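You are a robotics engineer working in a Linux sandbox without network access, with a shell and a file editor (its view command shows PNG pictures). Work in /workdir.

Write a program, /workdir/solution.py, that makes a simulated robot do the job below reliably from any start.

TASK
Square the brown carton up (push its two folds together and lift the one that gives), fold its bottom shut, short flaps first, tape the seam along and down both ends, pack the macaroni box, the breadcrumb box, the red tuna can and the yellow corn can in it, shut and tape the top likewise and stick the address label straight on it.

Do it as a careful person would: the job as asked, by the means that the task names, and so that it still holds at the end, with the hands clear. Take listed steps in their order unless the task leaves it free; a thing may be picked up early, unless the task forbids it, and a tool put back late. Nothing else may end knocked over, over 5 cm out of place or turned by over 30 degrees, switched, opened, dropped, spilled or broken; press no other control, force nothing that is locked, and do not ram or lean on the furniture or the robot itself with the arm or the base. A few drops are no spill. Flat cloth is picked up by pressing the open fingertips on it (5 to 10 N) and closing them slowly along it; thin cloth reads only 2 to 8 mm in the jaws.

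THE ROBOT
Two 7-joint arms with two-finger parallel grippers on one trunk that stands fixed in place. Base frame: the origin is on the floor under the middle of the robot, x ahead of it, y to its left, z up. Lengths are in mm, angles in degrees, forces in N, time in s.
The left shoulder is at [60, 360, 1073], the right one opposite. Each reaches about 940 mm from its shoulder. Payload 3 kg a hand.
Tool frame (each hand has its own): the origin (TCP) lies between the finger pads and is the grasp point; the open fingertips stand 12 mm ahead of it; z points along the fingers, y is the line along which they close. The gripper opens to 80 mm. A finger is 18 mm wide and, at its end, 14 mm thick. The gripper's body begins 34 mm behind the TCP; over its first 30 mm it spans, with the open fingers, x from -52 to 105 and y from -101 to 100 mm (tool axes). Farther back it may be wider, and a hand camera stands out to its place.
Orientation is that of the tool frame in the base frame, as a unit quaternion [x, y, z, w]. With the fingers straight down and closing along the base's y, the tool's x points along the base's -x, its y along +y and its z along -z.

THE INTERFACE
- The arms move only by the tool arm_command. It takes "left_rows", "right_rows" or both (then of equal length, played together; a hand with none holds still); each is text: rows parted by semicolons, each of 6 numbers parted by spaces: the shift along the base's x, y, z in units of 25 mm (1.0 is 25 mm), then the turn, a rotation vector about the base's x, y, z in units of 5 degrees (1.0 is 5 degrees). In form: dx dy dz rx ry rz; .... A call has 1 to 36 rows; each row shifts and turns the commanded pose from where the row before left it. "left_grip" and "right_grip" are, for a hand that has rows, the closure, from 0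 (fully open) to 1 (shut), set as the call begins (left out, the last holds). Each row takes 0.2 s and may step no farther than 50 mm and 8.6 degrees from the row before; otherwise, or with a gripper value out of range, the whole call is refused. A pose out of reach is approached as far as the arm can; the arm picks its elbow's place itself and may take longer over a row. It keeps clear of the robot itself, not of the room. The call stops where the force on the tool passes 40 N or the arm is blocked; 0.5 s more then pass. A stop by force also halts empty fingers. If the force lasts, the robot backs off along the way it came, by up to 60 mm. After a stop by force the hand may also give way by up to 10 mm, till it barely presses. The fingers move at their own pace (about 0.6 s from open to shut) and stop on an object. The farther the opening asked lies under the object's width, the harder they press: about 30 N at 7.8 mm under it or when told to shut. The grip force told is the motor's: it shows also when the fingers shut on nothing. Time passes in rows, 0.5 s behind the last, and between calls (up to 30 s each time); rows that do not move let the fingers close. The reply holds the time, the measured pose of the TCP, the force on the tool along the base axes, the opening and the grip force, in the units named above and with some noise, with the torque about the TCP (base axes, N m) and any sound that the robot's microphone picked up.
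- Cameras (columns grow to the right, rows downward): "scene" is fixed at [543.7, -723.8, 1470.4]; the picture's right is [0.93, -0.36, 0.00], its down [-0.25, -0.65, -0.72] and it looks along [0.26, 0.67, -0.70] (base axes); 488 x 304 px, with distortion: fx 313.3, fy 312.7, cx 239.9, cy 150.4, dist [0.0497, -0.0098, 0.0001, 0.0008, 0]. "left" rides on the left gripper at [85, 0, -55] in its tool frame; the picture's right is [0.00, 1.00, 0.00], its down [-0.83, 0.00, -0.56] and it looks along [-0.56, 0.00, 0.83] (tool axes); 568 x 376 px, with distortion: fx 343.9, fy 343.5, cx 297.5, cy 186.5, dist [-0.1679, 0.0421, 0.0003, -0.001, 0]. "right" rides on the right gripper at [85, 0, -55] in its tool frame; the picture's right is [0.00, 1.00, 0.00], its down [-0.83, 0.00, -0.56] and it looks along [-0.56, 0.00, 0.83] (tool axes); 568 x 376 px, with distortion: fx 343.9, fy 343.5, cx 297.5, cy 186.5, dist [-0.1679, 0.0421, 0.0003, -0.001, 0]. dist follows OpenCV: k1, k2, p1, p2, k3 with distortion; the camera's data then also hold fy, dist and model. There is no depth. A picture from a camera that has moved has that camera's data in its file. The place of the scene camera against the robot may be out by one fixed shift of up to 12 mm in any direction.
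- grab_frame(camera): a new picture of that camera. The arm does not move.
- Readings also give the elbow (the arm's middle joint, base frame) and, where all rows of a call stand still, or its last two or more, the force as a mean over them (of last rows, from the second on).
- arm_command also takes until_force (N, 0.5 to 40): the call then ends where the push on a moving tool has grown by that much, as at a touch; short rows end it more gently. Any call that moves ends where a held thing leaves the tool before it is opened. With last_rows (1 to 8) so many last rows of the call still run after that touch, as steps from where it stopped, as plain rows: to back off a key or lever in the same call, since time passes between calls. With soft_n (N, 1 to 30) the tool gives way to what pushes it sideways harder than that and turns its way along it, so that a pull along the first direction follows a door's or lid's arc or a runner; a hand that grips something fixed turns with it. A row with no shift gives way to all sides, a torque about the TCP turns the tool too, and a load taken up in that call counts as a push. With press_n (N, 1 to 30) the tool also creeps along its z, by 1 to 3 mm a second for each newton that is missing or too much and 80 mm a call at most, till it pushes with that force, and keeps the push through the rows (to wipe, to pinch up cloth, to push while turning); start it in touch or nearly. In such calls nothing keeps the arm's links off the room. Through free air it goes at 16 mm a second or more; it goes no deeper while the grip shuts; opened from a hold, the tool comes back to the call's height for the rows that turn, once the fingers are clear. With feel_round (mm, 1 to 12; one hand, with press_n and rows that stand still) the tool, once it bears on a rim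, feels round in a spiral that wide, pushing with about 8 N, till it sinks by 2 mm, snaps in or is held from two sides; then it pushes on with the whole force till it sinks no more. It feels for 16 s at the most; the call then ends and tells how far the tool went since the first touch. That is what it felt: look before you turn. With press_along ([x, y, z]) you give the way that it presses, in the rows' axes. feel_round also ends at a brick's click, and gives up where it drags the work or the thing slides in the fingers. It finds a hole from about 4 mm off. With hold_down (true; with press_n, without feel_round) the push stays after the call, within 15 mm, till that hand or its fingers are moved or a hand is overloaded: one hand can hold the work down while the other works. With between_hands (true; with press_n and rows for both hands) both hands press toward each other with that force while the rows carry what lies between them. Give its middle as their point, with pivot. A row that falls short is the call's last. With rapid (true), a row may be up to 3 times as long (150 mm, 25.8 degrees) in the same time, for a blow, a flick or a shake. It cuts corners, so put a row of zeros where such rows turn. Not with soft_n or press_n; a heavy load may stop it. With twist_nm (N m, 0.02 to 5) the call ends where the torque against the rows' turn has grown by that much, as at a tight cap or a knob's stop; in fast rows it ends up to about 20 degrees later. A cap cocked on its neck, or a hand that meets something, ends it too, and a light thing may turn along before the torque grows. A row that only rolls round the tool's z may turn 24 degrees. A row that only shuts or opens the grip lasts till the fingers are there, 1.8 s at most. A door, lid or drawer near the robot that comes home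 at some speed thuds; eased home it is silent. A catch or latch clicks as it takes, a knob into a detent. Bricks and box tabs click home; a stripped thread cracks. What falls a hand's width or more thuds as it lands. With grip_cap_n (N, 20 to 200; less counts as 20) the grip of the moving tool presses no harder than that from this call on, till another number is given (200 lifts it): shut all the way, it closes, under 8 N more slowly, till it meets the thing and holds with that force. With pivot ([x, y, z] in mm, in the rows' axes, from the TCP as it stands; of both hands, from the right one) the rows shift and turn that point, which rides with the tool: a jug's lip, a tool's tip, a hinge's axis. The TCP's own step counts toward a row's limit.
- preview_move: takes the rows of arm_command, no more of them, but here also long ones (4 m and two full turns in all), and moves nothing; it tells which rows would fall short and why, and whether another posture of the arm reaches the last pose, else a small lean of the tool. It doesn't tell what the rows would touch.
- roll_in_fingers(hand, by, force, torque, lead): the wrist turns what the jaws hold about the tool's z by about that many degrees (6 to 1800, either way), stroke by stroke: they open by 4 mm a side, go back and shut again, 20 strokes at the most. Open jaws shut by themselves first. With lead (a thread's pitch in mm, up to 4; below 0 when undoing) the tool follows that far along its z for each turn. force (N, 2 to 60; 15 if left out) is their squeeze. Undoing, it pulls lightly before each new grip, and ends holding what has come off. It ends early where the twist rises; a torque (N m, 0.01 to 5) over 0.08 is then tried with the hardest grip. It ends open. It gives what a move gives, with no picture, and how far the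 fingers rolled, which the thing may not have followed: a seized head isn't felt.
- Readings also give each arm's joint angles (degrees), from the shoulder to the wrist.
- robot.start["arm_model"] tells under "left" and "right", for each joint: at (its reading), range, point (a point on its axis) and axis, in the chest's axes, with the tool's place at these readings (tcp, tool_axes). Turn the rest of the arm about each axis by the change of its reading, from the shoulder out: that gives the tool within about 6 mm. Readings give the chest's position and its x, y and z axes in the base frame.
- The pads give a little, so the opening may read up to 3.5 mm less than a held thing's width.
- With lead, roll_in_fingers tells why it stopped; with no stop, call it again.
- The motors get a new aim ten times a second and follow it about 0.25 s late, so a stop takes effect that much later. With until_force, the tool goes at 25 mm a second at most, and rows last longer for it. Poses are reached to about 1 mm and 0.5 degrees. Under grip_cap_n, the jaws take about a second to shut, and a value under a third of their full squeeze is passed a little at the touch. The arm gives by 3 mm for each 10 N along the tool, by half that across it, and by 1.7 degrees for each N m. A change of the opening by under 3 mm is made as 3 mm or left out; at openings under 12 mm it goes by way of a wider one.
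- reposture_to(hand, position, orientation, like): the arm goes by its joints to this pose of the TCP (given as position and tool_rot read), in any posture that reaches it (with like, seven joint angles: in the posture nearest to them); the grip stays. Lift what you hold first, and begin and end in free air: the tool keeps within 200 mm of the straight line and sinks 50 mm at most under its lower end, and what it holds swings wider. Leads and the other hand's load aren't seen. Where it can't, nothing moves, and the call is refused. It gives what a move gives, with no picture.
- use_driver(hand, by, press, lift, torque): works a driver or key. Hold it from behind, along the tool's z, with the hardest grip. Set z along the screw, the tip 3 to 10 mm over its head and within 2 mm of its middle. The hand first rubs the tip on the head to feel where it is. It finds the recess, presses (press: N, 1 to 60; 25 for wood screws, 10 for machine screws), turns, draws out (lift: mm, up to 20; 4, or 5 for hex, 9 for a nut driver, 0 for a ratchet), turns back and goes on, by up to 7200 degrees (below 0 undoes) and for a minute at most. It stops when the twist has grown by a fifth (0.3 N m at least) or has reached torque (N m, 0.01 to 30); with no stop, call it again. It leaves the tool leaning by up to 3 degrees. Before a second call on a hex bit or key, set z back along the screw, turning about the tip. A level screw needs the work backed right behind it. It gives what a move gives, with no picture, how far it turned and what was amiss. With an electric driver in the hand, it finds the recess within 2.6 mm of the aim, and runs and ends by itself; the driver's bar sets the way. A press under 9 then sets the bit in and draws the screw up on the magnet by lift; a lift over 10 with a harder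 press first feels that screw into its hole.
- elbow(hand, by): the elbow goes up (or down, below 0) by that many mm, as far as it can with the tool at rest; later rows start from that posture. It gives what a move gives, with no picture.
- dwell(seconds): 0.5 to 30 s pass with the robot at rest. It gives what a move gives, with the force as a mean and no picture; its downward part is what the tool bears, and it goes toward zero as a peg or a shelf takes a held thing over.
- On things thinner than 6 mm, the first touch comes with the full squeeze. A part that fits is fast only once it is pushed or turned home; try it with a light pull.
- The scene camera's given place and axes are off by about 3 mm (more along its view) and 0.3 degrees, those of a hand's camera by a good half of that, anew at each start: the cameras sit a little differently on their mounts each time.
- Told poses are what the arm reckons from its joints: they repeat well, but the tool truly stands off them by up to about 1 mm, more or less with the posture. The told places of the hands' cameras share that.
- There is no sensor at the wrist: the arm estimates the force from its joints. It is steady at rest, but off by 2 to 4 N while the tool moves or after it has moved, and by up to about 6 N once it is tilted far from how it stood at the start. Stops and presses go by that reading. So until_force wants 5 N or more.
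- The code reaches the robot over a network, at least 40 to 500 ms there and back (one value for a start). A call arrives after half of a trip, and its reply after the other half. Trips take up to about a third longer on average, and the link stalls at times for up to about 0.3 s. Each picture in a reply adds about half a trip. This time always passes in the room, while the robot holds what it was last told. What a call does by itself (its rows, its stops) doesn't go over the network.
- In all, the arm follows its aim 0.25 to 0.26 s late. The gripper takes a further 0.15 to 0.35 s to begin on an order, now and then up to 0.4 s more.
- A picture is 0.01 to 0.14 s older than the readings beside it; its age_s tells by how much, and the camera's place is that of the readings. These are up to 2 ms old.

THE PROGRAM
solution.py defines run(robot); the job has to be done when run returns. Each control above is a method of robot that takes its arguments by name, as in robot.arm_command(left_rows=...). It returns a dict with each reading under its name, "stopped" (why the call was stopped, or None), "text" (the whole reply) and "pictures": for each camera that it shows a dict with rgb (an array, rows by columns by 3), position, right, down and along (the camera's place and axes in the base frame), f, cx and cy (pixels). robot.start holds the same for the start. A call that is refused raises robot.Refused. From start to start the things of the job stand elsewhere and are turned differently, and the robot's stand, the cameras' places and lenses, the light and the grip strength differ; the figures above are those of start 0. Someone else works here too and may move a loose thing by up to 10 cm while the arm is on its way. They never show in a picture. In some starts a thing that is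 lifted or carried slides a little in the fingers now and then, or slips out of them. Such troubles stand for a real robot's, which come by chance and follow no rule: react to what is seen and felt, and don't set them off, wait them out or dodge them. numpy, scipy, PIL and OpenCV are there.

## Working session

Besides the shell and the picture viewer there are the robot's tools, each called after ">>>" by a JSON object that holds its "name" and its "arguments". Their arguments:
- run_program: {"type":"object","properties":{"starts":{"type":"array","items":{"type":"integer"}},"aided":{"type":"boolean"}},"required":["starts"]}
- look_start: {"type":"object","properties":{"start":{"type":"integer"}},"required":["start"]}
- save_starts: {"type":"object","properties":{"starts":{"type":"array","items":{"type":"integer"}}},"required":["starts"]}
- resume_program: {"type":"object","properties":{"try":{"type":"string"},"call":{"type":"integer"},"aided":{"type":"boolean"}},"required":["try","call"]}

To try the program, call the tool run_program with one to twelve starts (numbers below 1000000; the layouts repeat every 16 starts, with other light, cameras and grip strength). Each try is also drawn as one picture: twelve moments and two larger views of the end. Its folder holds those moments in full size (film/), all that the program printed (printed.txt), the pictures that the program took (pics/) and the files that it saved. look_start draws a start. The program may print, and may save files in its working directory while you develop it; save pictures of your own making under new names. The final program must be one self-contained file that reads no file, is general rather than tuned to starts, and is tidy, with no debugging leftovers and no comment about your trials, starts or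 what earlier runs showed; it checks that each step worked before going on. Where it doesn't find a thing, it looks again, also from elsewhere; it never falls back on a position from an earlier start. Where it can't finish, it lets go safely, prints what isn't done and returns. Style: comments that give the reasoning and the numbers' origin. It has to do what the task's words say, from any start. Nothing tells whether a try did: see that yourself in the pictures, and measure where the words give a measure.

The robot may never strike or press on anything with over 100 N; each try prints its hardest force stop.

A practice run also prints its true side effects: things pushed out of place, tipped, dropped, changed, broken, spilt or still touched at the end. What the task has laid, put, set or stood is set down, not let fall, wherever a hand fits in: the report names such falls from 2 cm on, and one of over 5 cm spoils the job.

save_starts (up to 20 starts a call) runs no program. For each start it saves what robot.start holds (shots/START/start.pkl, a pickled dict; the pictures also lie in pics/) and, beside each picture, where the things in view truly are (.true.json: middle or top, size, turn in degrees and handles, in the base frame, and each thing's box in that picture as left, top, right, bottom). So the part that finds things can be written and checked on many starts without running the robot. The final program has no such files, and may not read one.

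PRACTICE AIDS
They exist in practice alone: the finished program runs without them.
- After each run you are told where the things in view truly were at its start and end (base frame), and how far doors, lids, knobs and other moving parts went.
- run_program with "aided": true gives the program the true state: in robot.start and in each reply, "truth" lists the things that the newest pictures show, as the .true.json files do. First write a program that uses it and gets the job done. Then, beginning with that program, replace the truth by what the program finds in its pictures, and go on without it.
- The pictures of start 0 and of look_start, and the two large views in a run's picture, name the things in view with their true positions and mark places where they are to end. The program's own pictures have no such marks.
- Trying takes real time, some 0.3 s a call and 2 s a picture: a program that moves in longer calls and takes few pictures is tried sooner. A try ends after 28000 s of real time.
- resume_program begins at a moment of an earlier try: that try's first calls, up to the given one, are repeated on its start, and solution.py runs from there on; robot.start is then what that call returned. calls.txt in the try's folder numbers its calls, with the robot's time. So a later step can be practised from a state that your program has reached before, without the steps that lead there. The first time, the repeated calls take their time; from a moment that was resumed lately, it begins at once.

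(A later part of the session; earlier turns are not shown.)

```bash
cd /workdir && grep -n "exec\|open(" dev/dry.py | head; awk 'length>125 {print FILENAME": "FNR": "length}' src/*.py; cp solution.py /tmp/final_v1.py
```

```text
4:src=''.join(open(f).read()+'\n' for f in sorted(glob.glob('src/[a-y]*.py')))
5:exec(src)
12:    if os.path.exists('dev/layouts.json'): return json.load(open('dev/layouts.json'))[str(s)]
15:        d=json.load(open(f)); d=d if isinstance(d,list) else d.get('things',d)
96:    f=Fake(pickle.load(open(f'shots/{s}/start.pkl','rb'))); job=f.job=Job(f); acts=[]; todo=[move] if move else []
src/j_job.py: 323: 137
```

>>> {"name": "run_program", "arguments": {"starts": [200,201,202,203,204,205,206,207,208,209,210,211]}}

```text
start 200: the program ran to its end; ended at 872 s after 356 calls; force stops 0; side effects: none; picture: runs/081_start200/film.png
truly, at the start (base frame, mm): brown carton middle [706.0, -48.0, 752.0], turned -94.0 degrees; macaroni box middle [913.0, -88.0, 770.0], turned 174.0 degrees; brown carton inside top [661.0, -44.0, 828.0], turned -94.0 degrees; breadcrumb box middle [882.0, -182.0, 767.0], turned 9.0 degrees; red tuna can middle [649.0, 137.0, 769.0], turned 130.0 degrees; yellow corn can middle [915.0, 127.0, 771.0], turned 164.0 degrees; address label middle [756.0, 235.0, 825.0], turned -74.0 degrees; brown carton back bottom flap middle [606.0, -190.0, 761.0], turned to 0.0 degrees (shut 90.0, open 0.0); brown carton back wall middle [694.0, -197.0, 761.0], turned to 178.0 degrees (shut 90.0, open 0.0); brown carton back top flap middle [783.0, -204.0, 761.0], turned to 0.0 degrees (shut 90.0, open 0.0); brown carton front bottom flap middle [617.0, -41.0, 752.0], turned to 0.0 degrees (shut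 90.0, open 0.0); label feeder middle [781.0, 242.0, 787.0], turned -74.0 degrees; brown carton left bottom flap middle [624.0, -6.0, 758.0], turned to 0.0 degrees (shut 90.0, open 0.0); red tape gun middle [809.0, -371.0, 779.0], turned 6.0 degrees; brown carton left wall middle [708.0, -13.0, 758.0], turned to 2.0 degrees (shut 90.0, open 0.0); brown carton front top flap middle [794.0, -54.0, 752.0], turned to 0.0 degrees (shut 90.0, open 0.0)
truly, at the end (base frame, mm): brown carton middle [674.0, -124.0, 802.0], turned 177.0 degrees; address label middle [675.0, -12.0, 855.0], turned -93.0 degrees; brown carton right top flap middle [601.0, -42.0, 849.0], turned to 89.9 degrees (shut 90.0, open 0.0); brown carton back top flap middle [673.0, -8.0, 853.0], turned to 90.2 degrees (shut 90.0, open 0.0); brown carton front top flap middle [676.0, -85.0, 853.0], turned to 90.2 degrees (shut 90.0, open 0.0); brown carton right wall middle [563.0, -41.0, 802.0], turned to 87.5 degrees (shut 90.0, open 0.0); brown carton back wall middle [675.0, 30.0, 802.0], turned to 92.5 degrees (shut 90.0, open 0.0); brown carton left top flap middle [748.0, -52.0, 849.0], turned to 89.9 degrees (shut 90.0, open 0.0); brown carton left wall middle [786.0, -52.0, 802.0], turned to 87.5 degrees (shut 90.0, open 0.0); label feeder middle [781.0, 242.0, 787.0], turned -74.0 degrees
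truly, parts that move: brown carton back bottom flap turns from 90 (shut) to 0 (open) degrees: 0 at the start, -63.3 to 90.3 on the way, 90 at the end; brown carton back wall turns from 90 (shut) to 0 (open) degrees: 178 at the start, 45 to 178 on the way, 92.5 at the end; brown carton back top flap turns from 90 (shut) to 0 (open) degrees: 0 at the start, -82.5 to 90.3 on the way, 90.2 at the end; brown carton front bottom flap turns from 90 (shut) to 0 (open) degrees: 0 at the start, -63.3 to 90.3 on the way, 90 at the end; brown carton left bottom flap turns from 90 (shut) to 0 (open) degrees: 0 at the start, 0 to 124.8 on the way, 89.7 at the end; brown carton left wall turns from 90 (shut) to 0 (open) degrees: 2 at the start, 2 to 135 on the way, 87.5 at the end; brown carton front top flap turns from 90 (shut) to 0 (open) degrees: 0 at the start, -82.3 to 90.3 on the way, 90.2 at the end; brown carton right bottom flap turns from 90 (shut) to 0 (open) degrees: -0 at the start, -2.8 to 126.4 on the way, 89.7 at the end
The carton is packed, taped and labelled.

start 201: the program ran to its end; ended at 870 s after 371 calls; force stops 0; side effects: none; picture: runs/081_start201/film.png
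truly, at the start (base frame, mm): brown carton middle [723.0, -200.0, 752.0], turned -101.0 degrees; macaroni box middle [916.0, -171.0, 770.0], turned -85.0 degrees; brown carton inside top [679.0, -191.0, 828.0], turned -101.0 degrees; breadcrumb box middle [902.0, -355.0, 767.0], turned -27.0 degrees; red tuna can middle [761.0, -1.0, 769.0], turned -95.0 degrees; yellow corn can middle [658.0, 84.0, 771.0], turned -166.0 degrees; address label middle [905.0, 82.0, 825.0], turned -78.0 degrees; brown carton back bottom flap middle [608.0, -330.0, 761.0], turned to 0.0 degrees (shut 90.0, open 0.0); brown carton right bottom flap middle [605.0, -365.0, 754.0], turned to -0.0 degrees (shut 90.0, open 0.0); brown carton right wall middle [688.0, -381.0, 754.0], turned to 2.0 degrees (shut 90.0, open 0.0); brown carton back wall middle [695.0, -347.0, 761.0], turned to 178.0 degrees (shut 90.0, open 0.0); brown carton front bottom flap middle [636.0, -183.0, 752.0], turned to 0.0 degrees (shut 90.0, open 0.0); brown carton left bottom flap middle [646.0, -149.0, 758.0], turned to 0.0 degrees (shut 90.0, open 0.0); brown carton back top flap middle [782.0, -363.0, 761.0], turned to 0.0 degrees (shut 90.0, open 0.0); red tape gun middle [746.0, -553.0, 779.0], turned 11.0 degrees; brown carton left wall middle [730.0, -165.0, 758.0], turned to 2.0 degrees (shut 90.0, open 0.0)
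truly, at the end (base frame, mm): brown carton middle [677.0, -250.0, 802.0], turned 178.0 degrees; address label middle [675.0, -140.0, 855.0], turned -92.0 degrees; brown carton right top flap middle [602.0, -170.0, 849.0], turned to 89.9 degrees (shut 90.0, open 0.0); brown carton back top flap middle [674.0, -135.0, 853.0], turned to 90.2 degrees (shut 90.0, open 0.0); brown carton front top flap middle [678.0, -212.0, 853.0], turned to 90.2 degrees (shut 90.0, open 0.0); brown carton right wall middle [564.0, -170.0, 802.0], turned to 87.4 degrees (shut 90.0, open 0.0); brown carton back wall middle [675.0, -97.0, 802.0], turned to 92.6 degrees (shut 90.0, open 0.0); brown carton left top flap middle [750.0, -177.0, 849.0], turned to 89.9 degrees (shut 90.0, open 0.0); brown carton left wall middle [788.0, -177.0, 802.0], turned to 87.4 degrees (shut 90.0, open 0.0)
truly, parts that move: brown carton back bottom flap turns from 90 (shut) to 0 (open) degrees: 0 at the start, -62.9 to 90.3 on the way, 90 at the end; brown carton right bottom flap turns from 90 (shut) to 0 (open) degrees: -0 at the start, -2.4 to 123.5 on the way, 89.7 at the end; brown carton right wall turns from 90 (shut) to 0 (open) degrees: 2 at the start, 2 to 135 on the way, 87.4 at the end; brown carton back wall turns from 90 (shut) to 0 (open) degrees: 178 at the start, 45 to 178 on the way, 92.6 at the end; brown carton front bottom flap turns from 90 (shut) to 0 (open) degrees: 0 at the start, -62.5 to 90.3 on the way, 90 at the end; brown carton left bottom flap turns from 90 (shut) to 0 (open) degrees: 0 at the start, 0 to 124.3 on the way, 89.7 at the end; brown carton back top flap turns from 90 (shut) to 0 (open) degrees: 0 at the start, -81.8 to 90.3 on the way, 90.2 at the end; brown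 carton left wall turns from 90 (shut) to 0 (open) degrees: 2 at the start, 2 to 135 on the way, 87.4 at the end
The carton is packed, taped and labelled.

start 202: the program ran to its end; ended at 939 s after 395 calls; force stops 0; side effects: none; picture: runs/081_start202/film.png
truly, at the start (base frame, mm): brown carton middle [723.0, -175.0, 752.0], turned -90.0 degrees; macaroni box middle [918.0, -100.0, 770.0], turned -87.0 degrees; brown carton inside top [678.0, -175.0, 828.0], turned -90.0 degrees; breadcrumb box middle [916.0, -215.0, 767.0], turned -178.0 degrees; red tuna can middle [691.0, 9.0, 769.0], turned -167.0 degrees; yellow corn can middle [601.0, -8.0, 771.0], turned 174.0 degrees; address label middle [848.0, 95.0, 825.0], turned -90.0 degrees; brown carton back bottom flap middle [634.0, -325.0, 761.0], turned to 0.0 degrees (shut 90.0, open 0.0); brown carton right bottom flap middle [638.0, -360.0, 754.0], turned to -0.0 degrees (shut 90.0, open 0.0); label feeder middle [874.0, 95.0, 787.0], turned -90.0 degrees; brown carton front bottom flap middle [634.0, -175.0, 752.0], turned to 0.0 degrees (shut 90.0, open 0.0); brown carton left bottom flap middle [638.0, -140.0, 758.0], turned to 0.0 degrees (shut 90.0, open 0.0); brown carton back wall middle [723.0, -325.0, 761.0], turned to 178.0 degrees (shut 90.0, open 0.0); brown carton left wall middle [723.0, -140.0, 758.0], turned to 2.0 degrees (shut 90.0, open 0.0); brown carton left top flap middle [808.0, -140.0, 758.0], turned to 0.0 degrees (shut 90.0, open 0.0); brown carton front top flap middle [812.0, -175.0, 752.0], turned to 0.0 degrees (shut 90.0, open 0.0)
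truly, at the end (base frame, mm): brown carton middle [680.0, -252.0, 802.0], turned 178.0 degrees; address label middle [679.0, -142.0, 855.0], turned -93.0 degrees; brown carton right top flap middle [605.0, -171.0, 849.0], turned to 89.9 degrees (shut 90.0, open 0.0); brown carton back top flap middle [677.0, -137.0, 853.0], turned to 90.2 degrees (shut 90.0, open 0.0); brown carton front top flap middle [681.0, -214.0, 853.0], turned to 90.2 degrees (shut 90.0, open 0.0); brown carton right wall middle [567.0, -171.0, 802.0], turned to 87.4 degrees (shut 90.0, open 0.0); brown carton back wall middle [678.0, -99.0, 802.0], turned to 92.6 degrees (shut 90.0, open 0.0); brown carton left top flap middle [753.0, -179.0, 849.0], turned to 89.9 degrees (shut 90.0, open 0.0); brown carton left wall middle [791.0, -179.0, 802.0], turned to 87.4 degrees (shut 90.0, open 0.0)
truly, parts that move: brown carton back bottom flap turns from 90 (shut) to 0 (open) degrees: 0 at the start, -62.3 to 90.3 on the way, 90 at the end; brown carton right bottom flap turns from 90 (shut) to 0 (open) degrees: -0 at the start, -1.3 to 126.8 on the way, 89.7 at the end; brown carton front bottom flap turns from 90 (shut) to 0 (open) degrees: 0 at the start, -62.7 to 90.3 on the way, 90 at the end; brown carton left bottom flap turns from 90 (shut) to 0 (open) degrees: 0 at the start, 0 to 127.2 on the way, 89.7 at the end; brown carton back wall turns from 90 (shut) to 0 (open) degrees: 178 at the start, 45 to 178 on the way, 92.6 at the end; brown carton left wall turns from 90 (shut) to 0 (open) degrees: 2 at the start, 2 to 135 on the way, 87.4 at the end; brown carton left top flap turns from 90 (shut) to 0 (open) degrees: 0 at the start, 0 to 115.3 on the way, 89.9 at the end; brown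 carton front top flap turns from 90 (shut) to 0 (open) degrees: 0 at the start, -81.8 to 90.3 on the way, 90.2 at the end
The carton is packed, taped and labelled.

start 203: the program ran to its end; ended at 830 s after 332 calls; force stops 0; side effects: none; picture: runs/081_start203/film.png
truly, at the start (base frame, mm): brown carton middle [723.0, -125.0, 752.0], turned -90.0 degrees; macaroni box middle [917.0, -98.0, 770.0], turned 162.0 degrees; brown carton inside top [678.0, -125.0, 828.0], turned -90.0 degrees; breadcrumb box middle [922.0, -239.0, 767.0], turned 145.0 degrees; red tuna can middle [578.0, 109.0, 769.0], turned 2.0 degrees; yellow corn can middle [645.0, 199.0, 771.0], turned 38.0 degrees; address label middle [848.0, 145.0, 825.0], turned -90.0 degrees; brown carton back bottom flap middle [634.0, -275.0, 761.0], turned to 0.0 degrees (shut 90.0, open 0.0); brown carton right bottom flap middle [638.0, -310.0, 754.0], turned to -0.0 degrees (shut 90.0, open 0.0); brown carton front bottom flap middle [634.0, -125.0, 752.0], turned to 0.0 degrees (shut 90.0, open 0.0); brown carton back wall middle [723.0, -275.0, 761.0], turned to 178.0 degrees (shut 90.0, open 0.0); brown carton left bottom flap middle [638.0, -90.0, 758.0], turned to 0.0 degrees (shut 90.0, open 0.0); label feeder middle [874.0, 145.0, 787.0], turned -90.0 degrees; brown carton left wall middle [723.0, -90.0, 758.0], turned to 2.0 degrees (shut 90.0, open 0.0); brown carton back top flap middle [812.0, -275.0, 761.0], turned to 0.0 degrees (shut 90.0, open 0.0); red tape gun middle [747.0, -496.0, 779.0], turned 10.0 degrees
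truly, at the end (base frame, mm): brown carton middle [677.0, -204.0, 802.0], turned 179.0 degrees; address label middle [676.0, -92.0, 855.0], turned -91.0 degrees; brown carton right top flap middle [602.0, -124.0, 849.0], turned to 89.9 degrees (shut 90.0, open 0.0); brown carton back top flap middle [673.0, -88.0, 853.0], turned to 90.2 degrees (shut 90.0, open 0.0); brown carton front top flap middle [678.0, -166.0, 853.0], turned to 90.2 degrees (shut 90.0, open 0.0); brown carton right wall middle [564.0, -125.0, 802.0], turned to 87.4 degrees (shut 90.0, open 0.0); brown carton back wall middle [674.0, -50.0, 802.0], turned to 92.6 degrees (shut 90.0, open 0.0); brown carton left top flap middle [749.0, -130.0, 849.0], turned to 89.9 degrees (shut 90.0, open 0.0); brown carton left wall middle [788.0, -129.0, 802.0], turned to 87.4 degrees (shut 90.0, open 0.0)
truly, parts that move: brown carton back bottom flap turns from 90 (shut) to 0 (open) degrees: 0 at the start, -62.3 to 90.3 on the way, 90 at the end; brown carton right bottom flap turns from 90 (shut) to 0 (open) degrees: -0 at the start, -1.3 to 127.2 on the way, 89.7 at the end; brown carton front bottom flap turns from 90 (shut) to 0 (open) degrees: 0 at the start, -62.9 to 90.3 on the way, 90 at the end; brown carton back wall turns from 90 (shut) to 0 (open) degrees: 178 at the start, 45 to 178 on the way, 92.6 at the end; brown carton left bottom flap turns from 90 (shut) to 0 (open) degrees: 0 at the start, 0 to 126.1 on the way, 89.7 at the end; brown carton left wall turns from 90 (shut) to 0 (open) degrees: 2 at the start, 2 to 135 on the way, 87.4 at the end; brown carton back top flap turns from 90 (shut) to 0 (open) degrees: 0 at the start, -82.5 to 90.3 on the way, 90.2 at the end; brown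 carton front top flap turns from 90 (shut) to 0 (open) degrees: 0 at the start, -82.3 to 90.3 on the way, 90.2 at the end
The carton is packed, taped and labelled.

start 204: the program ran to its end; ended at 874 s after 360 calls; force stops 0; side effects: none; picture: runs/081_start204/film.png
truly, at the start (base frame, mm): brown carton middle [709.0, -301.0, 752.0], turned -71.0 degrees; macaroni box middle [929.0, -192.0, 770.0], turned -105.0 degrees; brown carton inside top [667.0, -316.0, 828.0], turned -71.0 degrees; breadcrumb box middle [927.0, -381.0, 767.0], turned -129.0 degrees; red tuna can middle [639.0, -111.0, 769.0], turned 110.0 degrees; yellow corn can middle [671.0, 27.0, 771.0], turned -119.0 degrees; address label middle [875.0, -5.0, 825.0], turned -88.0 degrees; brown carton left bottom flap middle [618.0, -296.0, 758.0], turned to 0.0 degrees (shut 90.0, open 0.0); brown carton front bottom flap middle [626.0, -330.0, 752.0], turned to 0.0 degrees (shut 90.0, open 0.0); brown carton back bottom flap middle [675.0, -472.0, 761.0], turned to 0.0 degrees (shut 90.0, open 0.0); brown carton left wall middle [698.0, -268.0, 758.0], turned to 2.0 degrees (shut 90.0, open 0.0); brown carton right bottom flap middle [690.0, -504.0, 754.0], turned to -0.0 degrees (shut 90.0, open 0.0); brown carton back wall middle [759.0, -443.0, 761.0], turned to 178.0 degrees (shut 90.0, open 0.0)
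truly, at the end (base frame, mm): brown carton middle [678.0, -251.0, 802.0], turned 180.0 degrees; address label middle [676.0, -142.0, 855.0], turned -91.0 degrees; brown carton right top flap middle [603.0, -173.0, 849.0], turned to 89.9 degrees (shut 90.0, open 0.0); brown carton back top flap middle [675.0, -136.0, 853.0], turned to 90.2 degrees (shut 90.0, open 0.0); brown carton front top flap middle [679.0, -213.0, 853.0], turned to 90.2 degrees (shut 90.0, open 0.0); brown carton right wall middle [565.0, -174.0, 802.0], turned to 88.2 degrees (shut 90.0, open 0.0); brown carton back wall middle [675.0, -98.0, 802.0], turned to 91.8 degrees (shut 90.0, open 0.0); brown carton left top flap middle [750.0, -176.0, 849.0], turned to 89.9 degrees (shut 90.0, open 0.0); brown carton left wall middle [788.0, -175.0, 802.0], turned to 88.2 degrees (shut 90.0, open 0.0)
truly, parts that move: brown carton left bottom flap turns from 90 (shut) to 0 (open) degrees: 0 at the start, 0 to 125 on the way, 89.7 at the end; brown carton front bottom flap turns from 90 (shut) to 0 (open) degrees: 0 at the start, -63.5 to 90.3 on the way, 90 at the end; brown carton back bottom flap turns from 90 (shut) to 0 (open) degrees: 0 at the start, -61.5 to 90.3 on the way, 90 at the end; brown carton left wall turns from 90 (shut) to 0 (open) degrees: 2 at the start, 2 to 135 on the way, 88.2 at the end; brown carton right bottom flap turns from 90 (shut) to 0 (open) degrees: -0 at the start, -1 to 126.3 on the way, 89.7 at the end; brown carton back wall turns from 90 (shut) to 0 (open) degrees: 178 at the start, 45 to 178 on the way, 91.8 at the end; brown carton left top flap turns from 90 (shut) to 0 (open) degrees: 0 at the start, 0 to 114.4 on the way, 89.9 at the end; brown carton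 front top flap turns from 90 (shut) to 0 (open) degrees: 0 at the start, -82.8 to 90.3 on the way, 90.2 at the end
The carton is packed, taped and labelled.

start 205: the program ran to its end; ended at 952 s after 410 calls; force stops 0; side effects: none; picture: runs/081_start205/film.png
truly, at the start (base frame, mm): brown carton middle [732.0, -185.0, 752.0], turned -95.0 degrees; macaroni box middle [910.0, -82.0, 770.0], turned 84.0 degrees; brown carton inside top [688.0, -181.0, 828.0], turned -95.0 degrees; breadcrumb box middle [894.0, -228.0, 767.0], turned 75.0 degrees; red tuna can middle [649.0, 52.0, 769.0], turned 90.0 degrees; yellow corn can middle [742.0, -1.0, 771.0], turned 24.0 degrees; address label middle [902.0, 77.0, 825.0], turned -109.0 degrees; brown carton back bottom flap middle [630.0, -326.0, 761.0], turned to 0.0 degrees (shut 90.0, open 0.0); brown carton right bottom flap middle [630.0, -361.0, 754.0], turned to -0.0 degrees (shut 90.0, open 0.0); brown carton front bottom flap middle [644.0, -177.0, 752.0], turned to 0.0 degrees (shut 90.0, open 0.0); brown carton back wall middle [718.0, -334.0, 761.0], turned to 178.0 degrees (shut 90.0, open 0.0); brown carton right wall middle [715.0, -369.0, 754.0], turned to 2.0 degrees (shut 90.0, open 0.0); brown carton left bottom flap middle [651.0, -142.0, 758.0], turned to 0.0 degrees (shut 90.0, open 0.0); label feeder middle [927.0, 68.0, 787.0], turned -109.0 degrees; brown carton left wall middle [735.0, -150.0, 758.0], turned to 2.0 degrees (shut 90.0, open 0.0); red tape gun middle [742.0, -518.0, 779.0], turned 9.0 degrees
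truly, at the end (base frame, mm): brown carton middle [679.0, -253.0, 802.0], turned 178.0 degrees; address label middle [680.0, -142.0, 855.0], turned -92.0 degrees; brown carton right top flap middle [605.0, -172.0, 849.0], turned to 89.9 degrees (shut 90.0, open 0.0); brown carton back top flap middle [676.0, -137.0, 853.0], turned to 90.2 degrees (shut 90.0, open 0.0); brown carton front top flap middle [681.0, -215.0, 853.0], turned to 90.2 degrees (shut 90.0, open 0.0); brown carton right wall middle [567.0, -172.0, 802.0], turned to 87.5 degrees (shut 90.0, open 0.0); brown carton back wall middle [678.0, -99.0, 802.0], turned to 92.5 degrees (shut 90.0, open 0.0); brown carton left top flap middle [752.0, -180.0, 849.0], turned to 89.9 degrees (shut 90.0, open 0.0); brown carton left wall middle [790.0, -179.0, 802.0], turned to 87.5 degrees (shut 90.0, open 0.0)
truly, parts that move: brown carton back bottom flap turns from 90 (shut) to 0 (open) degrees: 0 at the start, -61.8 to 90.3 on the way, 90 at the end; brown carton right bottom flap turns from 90 (shut) to 0 (open) degrees: -0 at the start, -1.9 to 126.1 on the way, 89.7 at the end; brown carton front bottom flap turns from 90 (shut) to 0 (open) degrees: 0 at the start, -63.9 to 90.3 on the way, 90 at the end; brown carton back wall turns from 90 (shut) to 0 (open) degrees: 178 at the start, 45 to 178 on the way, 92.5 at the end; brown carton right wall turns from 90 (shut) to 0 (open) degrees: 2 at the start, 2 to 135 on the way, 87.5 at the end; brown carton left bottom flap turns from 90 (shut) to 0 (open) degrees: 0 at the start, 0 to 128 on the way, 89.7 at the end; brown carton left wall turns from 90 (shut) to 0 (open) degrees: 2 at the start, 2 to 135 on the way, 87.5 at the end; brown carton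 back top flap turns from 90 (shut) to 0 (open) degrees: 0 at the start, -82.6 to 90.3 on the way, 90.2 at the end
The carton is packed, taped and labelled.

start 206: the program ran to its end; ended at 952 s after 409 calls; force stops 0; side effects: none; picture: runs/081_start206/film.png
truly, at the start (base frame, mm): brown carton middle [723.0, -225.0, 752.0], turned -90.0 degrees; macaroni box middle [900.0, -194.0, 770.0], turned 89.0 degrees; brown carton inside top [678.0, -225.0, 828.0], turned -90.0 degrees; breadcrumb box middle [900.0, -381.0, 767.0], turned 116.0 degrees; red tuna can middle [606.0, 68.0, 769.0], turned 83.0 degrees; yellow corn can middle [596.0, -59.0, 771.0], turned -109.0 degrees; address label middle [848.0, 45.0, 825.0], turned -90.0 degrees; brown carton back bottom flap middle [634.0, -375.0, 761.0], turned to 0.0 degrees (shut 90.0, open 0.0); brown carton right bottom flap middle [638.0, -410.0, 754.0], turned to -0.0 degrees (shut 90.0, open 0.0); brown carton front bottom flap middle [634.0, -225.0, 752.0], turned to 0.0 degrees (shut 90.0, open 0.0); brown carton left bottom flap middle [638.0, -190.0, 758.0], turned to 0.0 degrees (shut 90.0, open 0.0); brown carton back wall middle [723.0, -375.0, 761.0], turned to 178.0 degrees (shut 90.0, open 0.0); brown carton right wall middle [723.0, -410.0, 754.0], turned to 2.0 degrees (shut 90.0, open 0.0); brown carton left wall middle [723.0, -190.0, 758.0], turned to 2.0 degrees (shut 90.0, open 0.0)
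truly, at the end (base frame, mm): brown carton middle [675.0, -249.0, 802.0], turned 178.0 degrees; address label middle [674.0, -138.0, 855.0], turned -92.0 degrees; brown carton right top flap middle [601.0, -168.0, 849.0], turned to 89.9 degrees (shut 90.0, open 0.0); brown carton back top flap middle [674.0, -133.0, 853.0], turned to 90.2 degrees (shut 90.0, open 0.0); brown carton front top flap middle [676.0, -211.0, 853.0], turned to 90.2 degrees (shut 90.0, open 0.0); brown carton right wall middle [563.0, -168.0, 802.0], turned to 88.2 degrees (shut 90.0, open 0.0); brown carton back wall middle [675.0, -95.0, 802.0], turned to 91.8 degrees (shut 90.0, open 0.0); brown carton left top flap middle [749.0, -175.0, 849.0], turned to 89.9 degrees (shut 90.0, open 0.0); brown carton left wall middle [787.0, -175.0, 802.0], turned to 88.2 degrees (shut 90.0, open 0.0)
truly, parts that move: brown carton back bottom flap turns from 90 (shut) to 0 (open) degrees: 0 at the start, -62.5 to 90.3 on the way, 90 at the end; brown carton right bottom flap turns from 90 (shut) to 0 (open) degrees: -0 at the start, -2.1 to 126.7 on the way, 89.7 at the end; brown carton front bottom flap turns from 90 (shut) to 0 (open) degrees: 0 at the start, -63.5 to 90.3 on the way, 90 at the end; brown carton left bottom flap turns from 90 (shut) to 0 (open) degrees: 0 at the start, 0 to 125.6 on the way, 89.7 at the end; brown carton back wall turns from 90 (shut) to 0 (open) degrees: 178 at the start, 45 to 178 on the way, 91.8 at the end; brown carton right wall turns from 90 (shut) to 0 (open) degrees: 2 at the start, 2 to 135 on the way, 88.2 at the end; brown carton left wall turns from 90 (shut) to 0 (open) degrees: 2 at the start, 2 to 135 on the way, 88.2 at the end; brown carton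 back top flap turns from 90 (shut) to 0 (open) degrees: 0 at the start, -82.9 to 90.3 on the way, 90.2 at the end
The carton is packed, taped and labelled.

start 207: the program ran to its end; ended at 1036 s after 360 calls; force stops 0; side effects: none; picture: runs/081_start207/film.png
truly, at the start (base frame, mm): brown carton middle [711.0, -248.0, 752.0], turned -105.0 degrees; macaroni box middle [895.0, -99.0, 770.0], turned -86.0 degrees; brown carton inside top [668.0, -236.0, 828.0], turned -105.0 degrees; breadcrumb box middle [905.0, -250.0, 767.0], turned -78.0 degrees; red tuna can middle [766.0, -46.0, 769.0], turned 28.0 degrees; yellow corn can middle [737.0, 47.0, 771.0], turned 3.0 degrees; address label middle [878.0, 41.0, 825.0], turned -83.0 degrees; brown carton back bottom flap middle [587.0, -370.0, 761.0], turned to 0.0 degrees (shut 90.0, open 0.0); brown carton right bottom flap middle [582.0, -405.0, 754.0], turned to -0.0 degrees (shut 90.0, open 0.0); brown carton back wall middle [673.0, -393.0, 761.0], turned to 178.0 degrees (shut 90.0, open 0.0); brown carton front bottom flap middle [625.0, -225.0, 752.0], turned to 0.0 degrees (shut 90.0, open 0.0); brown carton left bottom flap middle [638.0, -192.0, 758.0], turned to 0.0 degrees (shut 90.0, open 0.0); brown carton right wall middle [664.0, -427.0, 754.0], turned to 2.0 degrees (shut 90.0, open 0.0); brown carton left wall middle [720.0, -214.0, 758.0], turned to 2.0 degrees (shut 90.0, open 0.0); brown carton back top flap middle [759.0, -415.0, 761.0], turned to 0.0 degrees (shut 90.0, open 0.0); brown carton right top flap middle [747.0, -448.0, 754.0], turned to -0.0 degrees (shut 90.0, open 0.0)
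truly, at the end (base frame, mm): brown carton middle [678.0, -250.0, 802.0], turned 177.0 degrees; address label middle [676.0, -139.0, 855.0], turned -93.0 degrees; brown carton right top flap middle [605.0, -168.0, 849.0], turned to 89.8 degrees (shut 90.0, open 0.0); brown carton front top flap middle [680.0, -212.0, 853.0], turned to 90.2 degrees (shut 90.0, open 0.0); brown carton back top flap middle [678.0, -135.0, 853.0], turned to 90.2 degrees (shut 90.0, open 0.0); brown carton right wall middle [567.0, -168.0, 802.0], turned to 87.5 degrees (shut 90.0, open 0.0); brown carton back wall middle [680.0, -96.0, 802.0], turned to 92.5 degrees (shut 90.0, open 0.0); brown carton left top flap middle [753.0, -178.0, 849.0], turned to 89.8 degrees (shut 90.0, open 0.0); brown carton left wall middle [791.0, -178.0, 802.0], turned to 87.5 degrees (shut 90.0, open 0.0)
truly, parts that move: brown carton back bottom flap turns from 90 (shut) to 0 (open) degrees: 0 at the start, -63.6 to 90.3 on the way, 90 at the end; brown carton right bottom flap turns from 90 (shut) to 0 (open) degrees: -0 at the start, -2.8 to 127 on the way, 89.7 at the end; brown carton back wall turns from 90 (shut) to 0 (open) degrees: 178 at the start, 45 to 178 on the way, 92.5 at the end; brown carton front bottom flap turns from 90 (shut) to 0 (open) degrees: 0 at the start, -63.2 to 90.3 on the way, 90 at the end; brown carton left bottom flap turns from 90 (shut) to 0 (open) degrees: 0 at the start, 0 to 128.2 on the way, 89.7 at the end; brown carton right wall turns from 90 (shut) to 0 (open) degrees: 2 at the start, 2 to 135 on the way, 87.5 at the end; brown carton left wall turns from 90 (shut) to 0 (open) degrees: 2 at the start, 2 to 135 on the way, 87.5 at the end; brown carton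 back top flap turns from 90 (shut) to 0 (open) degrees: 0 at the start, -83.6 to 90.3 on the way, 90.2 at the end
The carton is packed, taped and labelled.

start 208: the program ran to its end; ended at 918 s after 358 calls; force stops 0; side effects: none; picture: runs/081_start208/film.png
truly, at the start (base frame, mm): brown carton middle [718.0, -132.0, 752.0], turned -92.0 degrees; macaroni box middle [911.0, -155.0, 770.0], turned 178.0 degrees; brown carton inside top [673.0, -130.0, 828.0], turned -92.0 degrees; breadcrumb box middle [900.0, -293.0, 767.0], turned -114.0 degrees; red tuna can middle [740.0, 150.0, 769.0], turned 91.0 degrees; yellow corn can middle [752.0, 65.0, 771.0], turned -135.0 degrees; address label middle [853.0, 62.0, 825.0], turned -94.0 degrees; brown carton back bottom flap middle [623.0, -278.0, 761.0], turned to 0.0 degrees (shut 90.0, open 0.0); brown carton left bottom flap middle [634.0, -93.0, 758.0], turned to 0.0 degrees (shut 90.0, open 0.0); brown carton front bottom flap middle [629.0, -128.0, 752.0], turned to 0.0 degrees (shut 90.0, open 0.0); brown carton back wall middle [711.0, -282.0, 761.0], turned to 178.0 degrees (shut 90.0, open 0.0); brown carton left wall middle [719.0, -97.0, 758.0], turned to 2.0 degrees (shut 90.0, open 0.0); label feeder middle [879.0, 61.0, 787.0], turned -94.0 degrees; brown carton back top flap middle [800.0, -285.0, 761.0], turned to 0.0 degrees (shut 90.0, open 0.0); brown carton left top flap middle [804.0, -100.0, 758.0], turned to 0.0 degrees (shut 90.0, open 0.0)
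truly, at the end (base frame, mm): brown carton middle [677.0, -210.0, 802.0], turned 179.0 degrees; address label middle [672.0, -101.0, 855.0], turned -90.0 degrees; brown carton right top flap middle [601.0, -130.0, 849.0], turned to 89.9 degrees (shut 90.0, open 0.0); brown carton back top flap middle [672.0, -94.0, 853.0], turned to 90.2 degrees (shut 90.0, open 0.0); brown carton front top flap middle [677.0, -172.0, 853.0], turned to 90.2 degrees (shut 90.0, open 0.0); brown carton right wall middle [563.0, -131.0, 802.0], turned to 87.4 degrees (shut 90.0, open 0.0); brown carton back wall middle [672.0, -56.0, 802.0], turned to 92.6 degrees (shut 90.0, open 0.0); brown carton left top flap middle [748.0, -136.0, 849.0], turned to 89.9 degrees (shut 90.0, open 0.0); brown carton left wall middle [786.0, -134.0, 802.0], turned to 87.4 degrees (shut 90.0, open 0.0)
truly, parts that move: brown carton back bottom flap turns from 90 (shut) to 0 (open) degrees: 0 at the start, -63 to 90.3 on the way, 90 at the end; brown carton left bottom flap turns from 90 (shut) to 0 (open) degrees: 0 at the start, 0 to 128.1 on the way, 89.7 at the end; brown carton front bottom flap turns from 90 (shut) to 0 (open) degrees: 0 at the start, -63.3 to 90.3 on the way, 90 at the end; brown carton back wall turns from 90 (shut) to 0 (open) degrees: 178 at the start, 45 to 178 on the way, 92.6 at the end; brown carton left wall turns from 90 (shut) to 0 (open) degrees: 2 at the start, 2 to 135 on the way, 87.4 at the end; brown carton back top flap turns from 90 (shut) to 0 (open) degrees: 0 at the start, -82.2 to 90.3 on the way, 90.2 at the end; brown carton left top flap turns from 90 (shut) to 0 (open) degrees: 0 at the start, 0 to 111.9 on the way, 89.9 at the end; brown carton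 front top flap turns from 90 (shut) to 0 (open) degrees: 0 at the start, -82.6 to 90.3 on the way, 90.2 at the end
The carton is packed, taped and labelled.

start 209: the program ran to its end; ended at 882 s after 365 calls; force stops 1, the hardest at 40 N; side effects: none; picture: runs/081_start209/film.png
truly, at the start (base frame, mm): brown carton middle [723.0, -275.0, 752.0], turned -90.0 degrees; macaroni box middle [915.0, -227.0, 770.0], turned -168.0 degrees; brown carton inside top [678.0, -275.0, 828.0], turned -90.0 degrees; breadcrumb box middle [909.0, -411.0, 767.0], turned -99.0 degrees; red tuna can middle [589.0, -2.0, 769.0], turned 174.0 degrees; yellow corn can middle [741.0, -17.0, 771.0], turned 44.0 degrees; address label middle [848.0, -5.0, 825.0], turned -90.0 degrees; label feeder middle [874.0, -5.0, 787.0], turned -90.0 degrees; brown carton front bottom flap middle [634.0, -275.0, 752.0], turned to 0.0 degrees (shut 90.0, open 0.0); brown carton left bottom flap middle [638.0, -240.0, 758.0], turned to 0.0 degrees (shut 90.0, open 0.0); brown carton back bottom flap middle [634.0, -425.0, 761.0], turned to 0.0 degrees (shut 90.0, open 0.0); brown carton right bottom flap middle [638.0, -460.0, 754.0], turned to -0.0 degrees (shut 90.0, open 0.0); brown carton left wall middle [723.0, -240.0, 758.0], turned to 2.0 degrees (shut 90.0, open 0.0); brown carton back wall middle [723.0, -425.0, 761.0], turned to 178.0 degrees (shut 90.0, open 0.0); brown carton left top flap middle [808.0, -240.0, 758.0], turned to 0.0 degrees (shut 90.0, open 0.0); brown carton right wall middle [723.0, -461.0, 754.0], turned to 2.0 degrees (shut 90.0, open 0.0)
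truly, at the end (base frame, mm): brown carton middle [678.0, -251.0, 802.0], turned 179.0 degrees; address label middle [676.0, -138.0, 855.0], turned -91.0 degrees; brown carton right top flap middle [603.0, -170.0, 849.0], turned to 89.9 degrees (shut 90.0, open 0.0); brown carton back top flap middle [675.0, -135.0, 853.0], turned to 90.2 degrees (shut 90.0, open 0.0); brown carton front top flap middle [679.0, -212.0, 853.0], turned to 90.2 degrees (shut 90.0, open 0.0); brown carton right wall middle [565.0, -171.0, 802.0], turned to 87.5 degrees (shut 90.0, open 0.0); brown carton back wall middle [675.0, -97.0, 802.0], turned to 92.5 degrees (shut 90.0, open 0.0); brown carton left top flap middle [751.0, -177.0, 849.0], turned to 89.9 degrees (shut 90.0, open 0.0); brown carton left wall middle [789.0, -176.0, 802.0], turned to 87.4 degrees (shut 90.0, open 0.0)
truly, parts that move: brown carton front bottom flap turns from 90 (shut) to 0 (open) degrees: 0 at the start, -62.6 to 90.3 on the way, 90 at the end; brown carton left bottom flap turns from 90 (shut) to 0 (open) degrees: 0 at the start, 0 to 123.2 on the way, 89.7 at the end; brown carton back bottom flap turns from 90 (shut) to 0 (open) degrees: 0 at the start, -62.3 to 90.3 on the way, 90 at the end; brown carton right bottom flap turns from 90 (shut) to 0 (open) degrees: -0 at the start, -2.5 to 126.2 on the way, 89.7 at the end; brown carton left wall turns from 90 (shut) to 0 (open) degrees: 2 at the start, 2 to 135 on the way, 87.4 at the end; brown carton back wall turns from 90 (shut) to 0 (open) degrees: 178 at the start, 45 to 178 on the way, 92.5 at the end; brown carton left top flap turns from 90 (shut) to 0 (open) degrees: 0 at the start, 0 to 111.7 on the way, 89.9 at the end; brown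 carton right wall turns from 90 (shut) to 0 (open) degrees: 2 at the start, 2 to 135 on the way, 87.5 at the end
The carton is packed, taped and labelled.

start 210: the program ran to its end; ended at 850 s after 355 calls; force stops 0; side effects: none; picture: runs/081_start210/film.png
truly, at the start (base frame, mm): brown carton middle [688.0, -141.0, 752.0], turned -74.0 degrees; macaroni box middle [721.0, 25.0, 770.0], turned 3.0 degrees; brown carton inside top [646.0, -154.0, 828.0], turned -74.0 degrees; breadcrumb box middle [924.0, -220.0, 767.0], turned 150.0 degrees; red tuna can middle [631.0, 215.0, 769.0], turned 33.0 degrees; yellow corn can middle [762.0, 115.0, 771.0], turned -27.0 degrees; address label middle [879.0, 50.0, 825.0], turned -105.0 degrees; brown carton front bottom flap middle [603.0, -166.0, 752.0], turned to 0.0 degrees (shut 90.0, open 0.0); brown carton left bottom flap middle [597.0, -131.0, 758.0], turned to 0.0 degrees (shut 90.0, open 0.0); brown carton back bottom flap middle [646.0, -310.0, 761.0], turned to 0.0 degrees (shut 90.0, open 0.0); brown carton left wall middle [678.0, -107.0, 758.0], turned to 2.0 degrees (shut 90.0, open 0.0); brown carton back wall middle [731.0, -285.0, 761.0], turned to 178.0 degrees (shut 90.0, open 0.0); brown carton left top flap middle [760.0, -83.0, 758.0], turned to 0.0 degrees (shut 90.0, open 0.0); brown carton front top flap middle [774.0, -116.0, 752.0], turned to 0.0 degrees (shut 90.0, open 0.0); brown carton back top flap middle [816.0, -260.0, 761.0], turned to 0.0 degrees (shut 90.0, open 0.0); label feeder middle [904.0, 43.0, 787.0], turned -105.0 degrees
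truly, at the end (base frame, mm): brown carton middle [678.0, -217.0, 802.0], turned 178.0 degrees; address label middle [677.0, -107.0, 855.0], turned -92.0 degrees; brown carton right top flap middle [603.0, -136.0, 849.0], turned to 89.9 degrees (shut 90.0, open 0.0); brown carton back top flap middle [675.0, -101.0, 853.0], turned to 90.2 degrees (shut 90.0, open 0.0); brown carton front top flap middle [679.0, -179.0, 853.0], turned to 90.2 degrees (shut 90.0, open 0.0); brown carton right wall middle [565.0, -137.0, 802.0], turned to 87.5 degrees (shut 90.0, open 0.0); brown carton back wall middle [676.0, -63.0, 802.0], turned to 92.5 degrees (shut 90.0, open 0.0); brown carton left top flap middle [751.0, -144.0, 849.0], turned to 89.9 degrees (shut 90.0, open 0.0); brown carton left wall middle [789.0, -143.0, 802.0], turned to 87.5 degrees (shut 90.0, open 0.0)
truly, parts that move: brown carton front bottom flap turns from 90 (shut) to 0 (open) degrees: 0 at the start, -63.1 to 90.3 on the way, 90 at the end; brown carton left bottom flap turns from 90 (shut) to 0 (open) degrees: 0 at the start, 0 to 125.5 on the way, 89.7 at the end; brown carton back bottom flap turns from 90 (shut) to 0 (open) degrees: 0 at the start, -62.9 to 90.3 on the way, 90 at the end; brown carton left wall turns from 90 (shut) to 0 (open) degrees: 2 at the start, 2 to 135 on the way, 87.5 at the end; brown carton back wall turns from 90 (shut) to 0 (open) degrees: 178 at the start, 45 to 178 on the way, 92.5 at the end; brown carton left top flap turns from 90 (shut) to 0 (open) degrees: 0 at the start, 0 to 115 on the way, 89.9 at the end; brown carton front top flap turns from 90 (shut) to 0 (open) degrees: 0 at the start, -83 to 90.3 on the way, 90.2 at the end; brown carton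 back top flap turns from 90 (shut) to 0 (open) degrees: 0 at the start, -82.6 to 90.3 on the way, 90.2 at the end
The carton is packed, taped and labelled.

start 211: the program ran to its end; ended at 1041 s after 386 calls; force stops 0; side effects: none; picture: runs/081_start211/film.png
truly, at the start (base frame, mm): brown carton middle [723.0, -25.0, 752.0], turned -90.0 degrees; macaroni box middle [893.0, 37.0, 770.0], turned 79.0 degrees; brown carton inside top [678.0, -25.0, 828.0], turned -90.0 degrees; breadcrumb box middle [928.0, -194.0, 767.0], turned -89.0 degrees; red tuna can middle [689.0, 276.0, 769.0], turned 143.0 degrees; yellow corn can middle [588.0, 251.0, 771.0], turned 16.0 degrees; address label middle [848.0, 245.0, 825.0], turned -90.0 degrees; brown carton back bottom flap middle [634.0, -175.0, 761.0], turned to 0.0 degrees (shut 90.0, open 0.0); brown carton back wall middle [723.0, -175.0, 761.0], turned to 178.0 degrees (shut 90.0, open 0.0); brown carton front bottom flap middle [634.0, -25.0, 752.0], turned to 0.0 degrees (shut 90.0, open 0.0); red tape gun middle [747.0, -396.0, 779.0], turned 10.0 degrees; brown carton back top flap middle [812.0, -175.0, 761.0], turned to 0.0 degrees (shut 90.0, open 0.0); brown carton left bottom flap middle [638.0, 10.0, 758.0], turned to 0.0 degrees (shut 90.0, open 0.0); label feeder middle [874.0, 245.0, 787.0], turned -90.0 degrees; brown carton left wall middle [723.0, 10.0, 758.0], turned to 2.0 degrees (shut 90.0, open 0.0); brown carton front top flap middle [812.0, -25.0, 752.0], turned to 0.0 degrees (shut 90.0, open 0.0)
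truly, at the end (base frame, mm): brown carton middle [674.0, -101.0, 802.0], turned 178.0 degrees; address label middle [673.0, 10.0, 855.0], turned -92.0 degrees; brown carton right top flap middle [600.0, -20.0, 849.0], turned to 89.9 degrees (shut 90.0, open 0.0); brown carton back top flap middle [671.0, 15.0, 853.0], turned to 90.2 degrees (shut 90.0, open 0.0); brown carton front top flap middle [675.0, -63.0, 853.0], turned to 90.2 degrees (shut 90.0, open 0.0); brown carton right wall middle [561.0, -20.0, 802.0], turned to 87.5 degrees (shut 90.0, open 0.0); brown carton back wall middle [672.0, 53.0, 802.0], turned to 92.5 degrees (shut 90.0, open 0.0); brown carton left top flap middle [747.0, -28.0, 849.0], turned to 89.9 degrees (shut 90.0, open 0.0); brown carton left wall middle [785.0, -27.0, 802.0], turned to 87.5 degrees (shut 90.0, open 0.0)
truly, parts that move: brown carton back bottom flap turns from 90 (shut) to 0 (open) degrees: 0 at the start, -63.1 to 90.3 on the way, 90 at the end; brown carton back wall turns from 90 (shut) to 0 (open) degrees: 178 at the start, 45 to 178 on the way, 92.5 at the end; brown carton front bottom flap turns from 90 (shut) to 0 (open) degrees: 0 at the start, -63.6 to 90.3 on the way, 90 at the end; brown carton back top flap turns from 90 (shut) to 0 (open) degrees: 0 at the start, -83 to 90.3 on the way, 90.2 at the end; brown carton left bottom flap turns from 90 (shut) to 0 (open) degrees: 0 at the start, 0 to 127.2 on the way, 89.7 at the end; brown carton left wall turns from 90 (shut) to 0 (open) degrees: 2 at the start, 2 to 135 on the way, 87.5 at the end; brown carton front top flap turns from 90 (shut) to 0 (open) degrees: 0 at the start, -82.6 to 90.3 on the way, 90.2 at the end; brown carton right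 bottom flap turns from 90 (shut) to 0 (open) degrees: -0 at the start, -0.7 to 124.4 on the way, 89.7 at the end
The carton is packed, taped and labelled.
```

```bash
cd /workdir && ls runs/081_start209 runs/081_start209/film; ls runs/081_start209/pics | wc -l; head -5 runs/081_start209/calls.txt | cut -c1-300; grep -n -i "stop" runs/081_start209/calls.txt | cut -c1-200 | head -40
```

```text
runs/081_start209:
calls.txt
film
film.png
pics
printed.txt
solution.py

runs/081_start209/film:
00_0s.png
01_28s.png
02_66s.png
03_99s.png
04_126s.png
05_192s.png
06_262s.png
07_373s.png
08_467s.png
09_578s.png
10_803s.png
11_882s.png
146
1 2.0 s arm_command
2 2.1 s grab_frame
3 2.3 s grab_frame
4 7.8 s arm_command
5 7.9 s grab_frame
```

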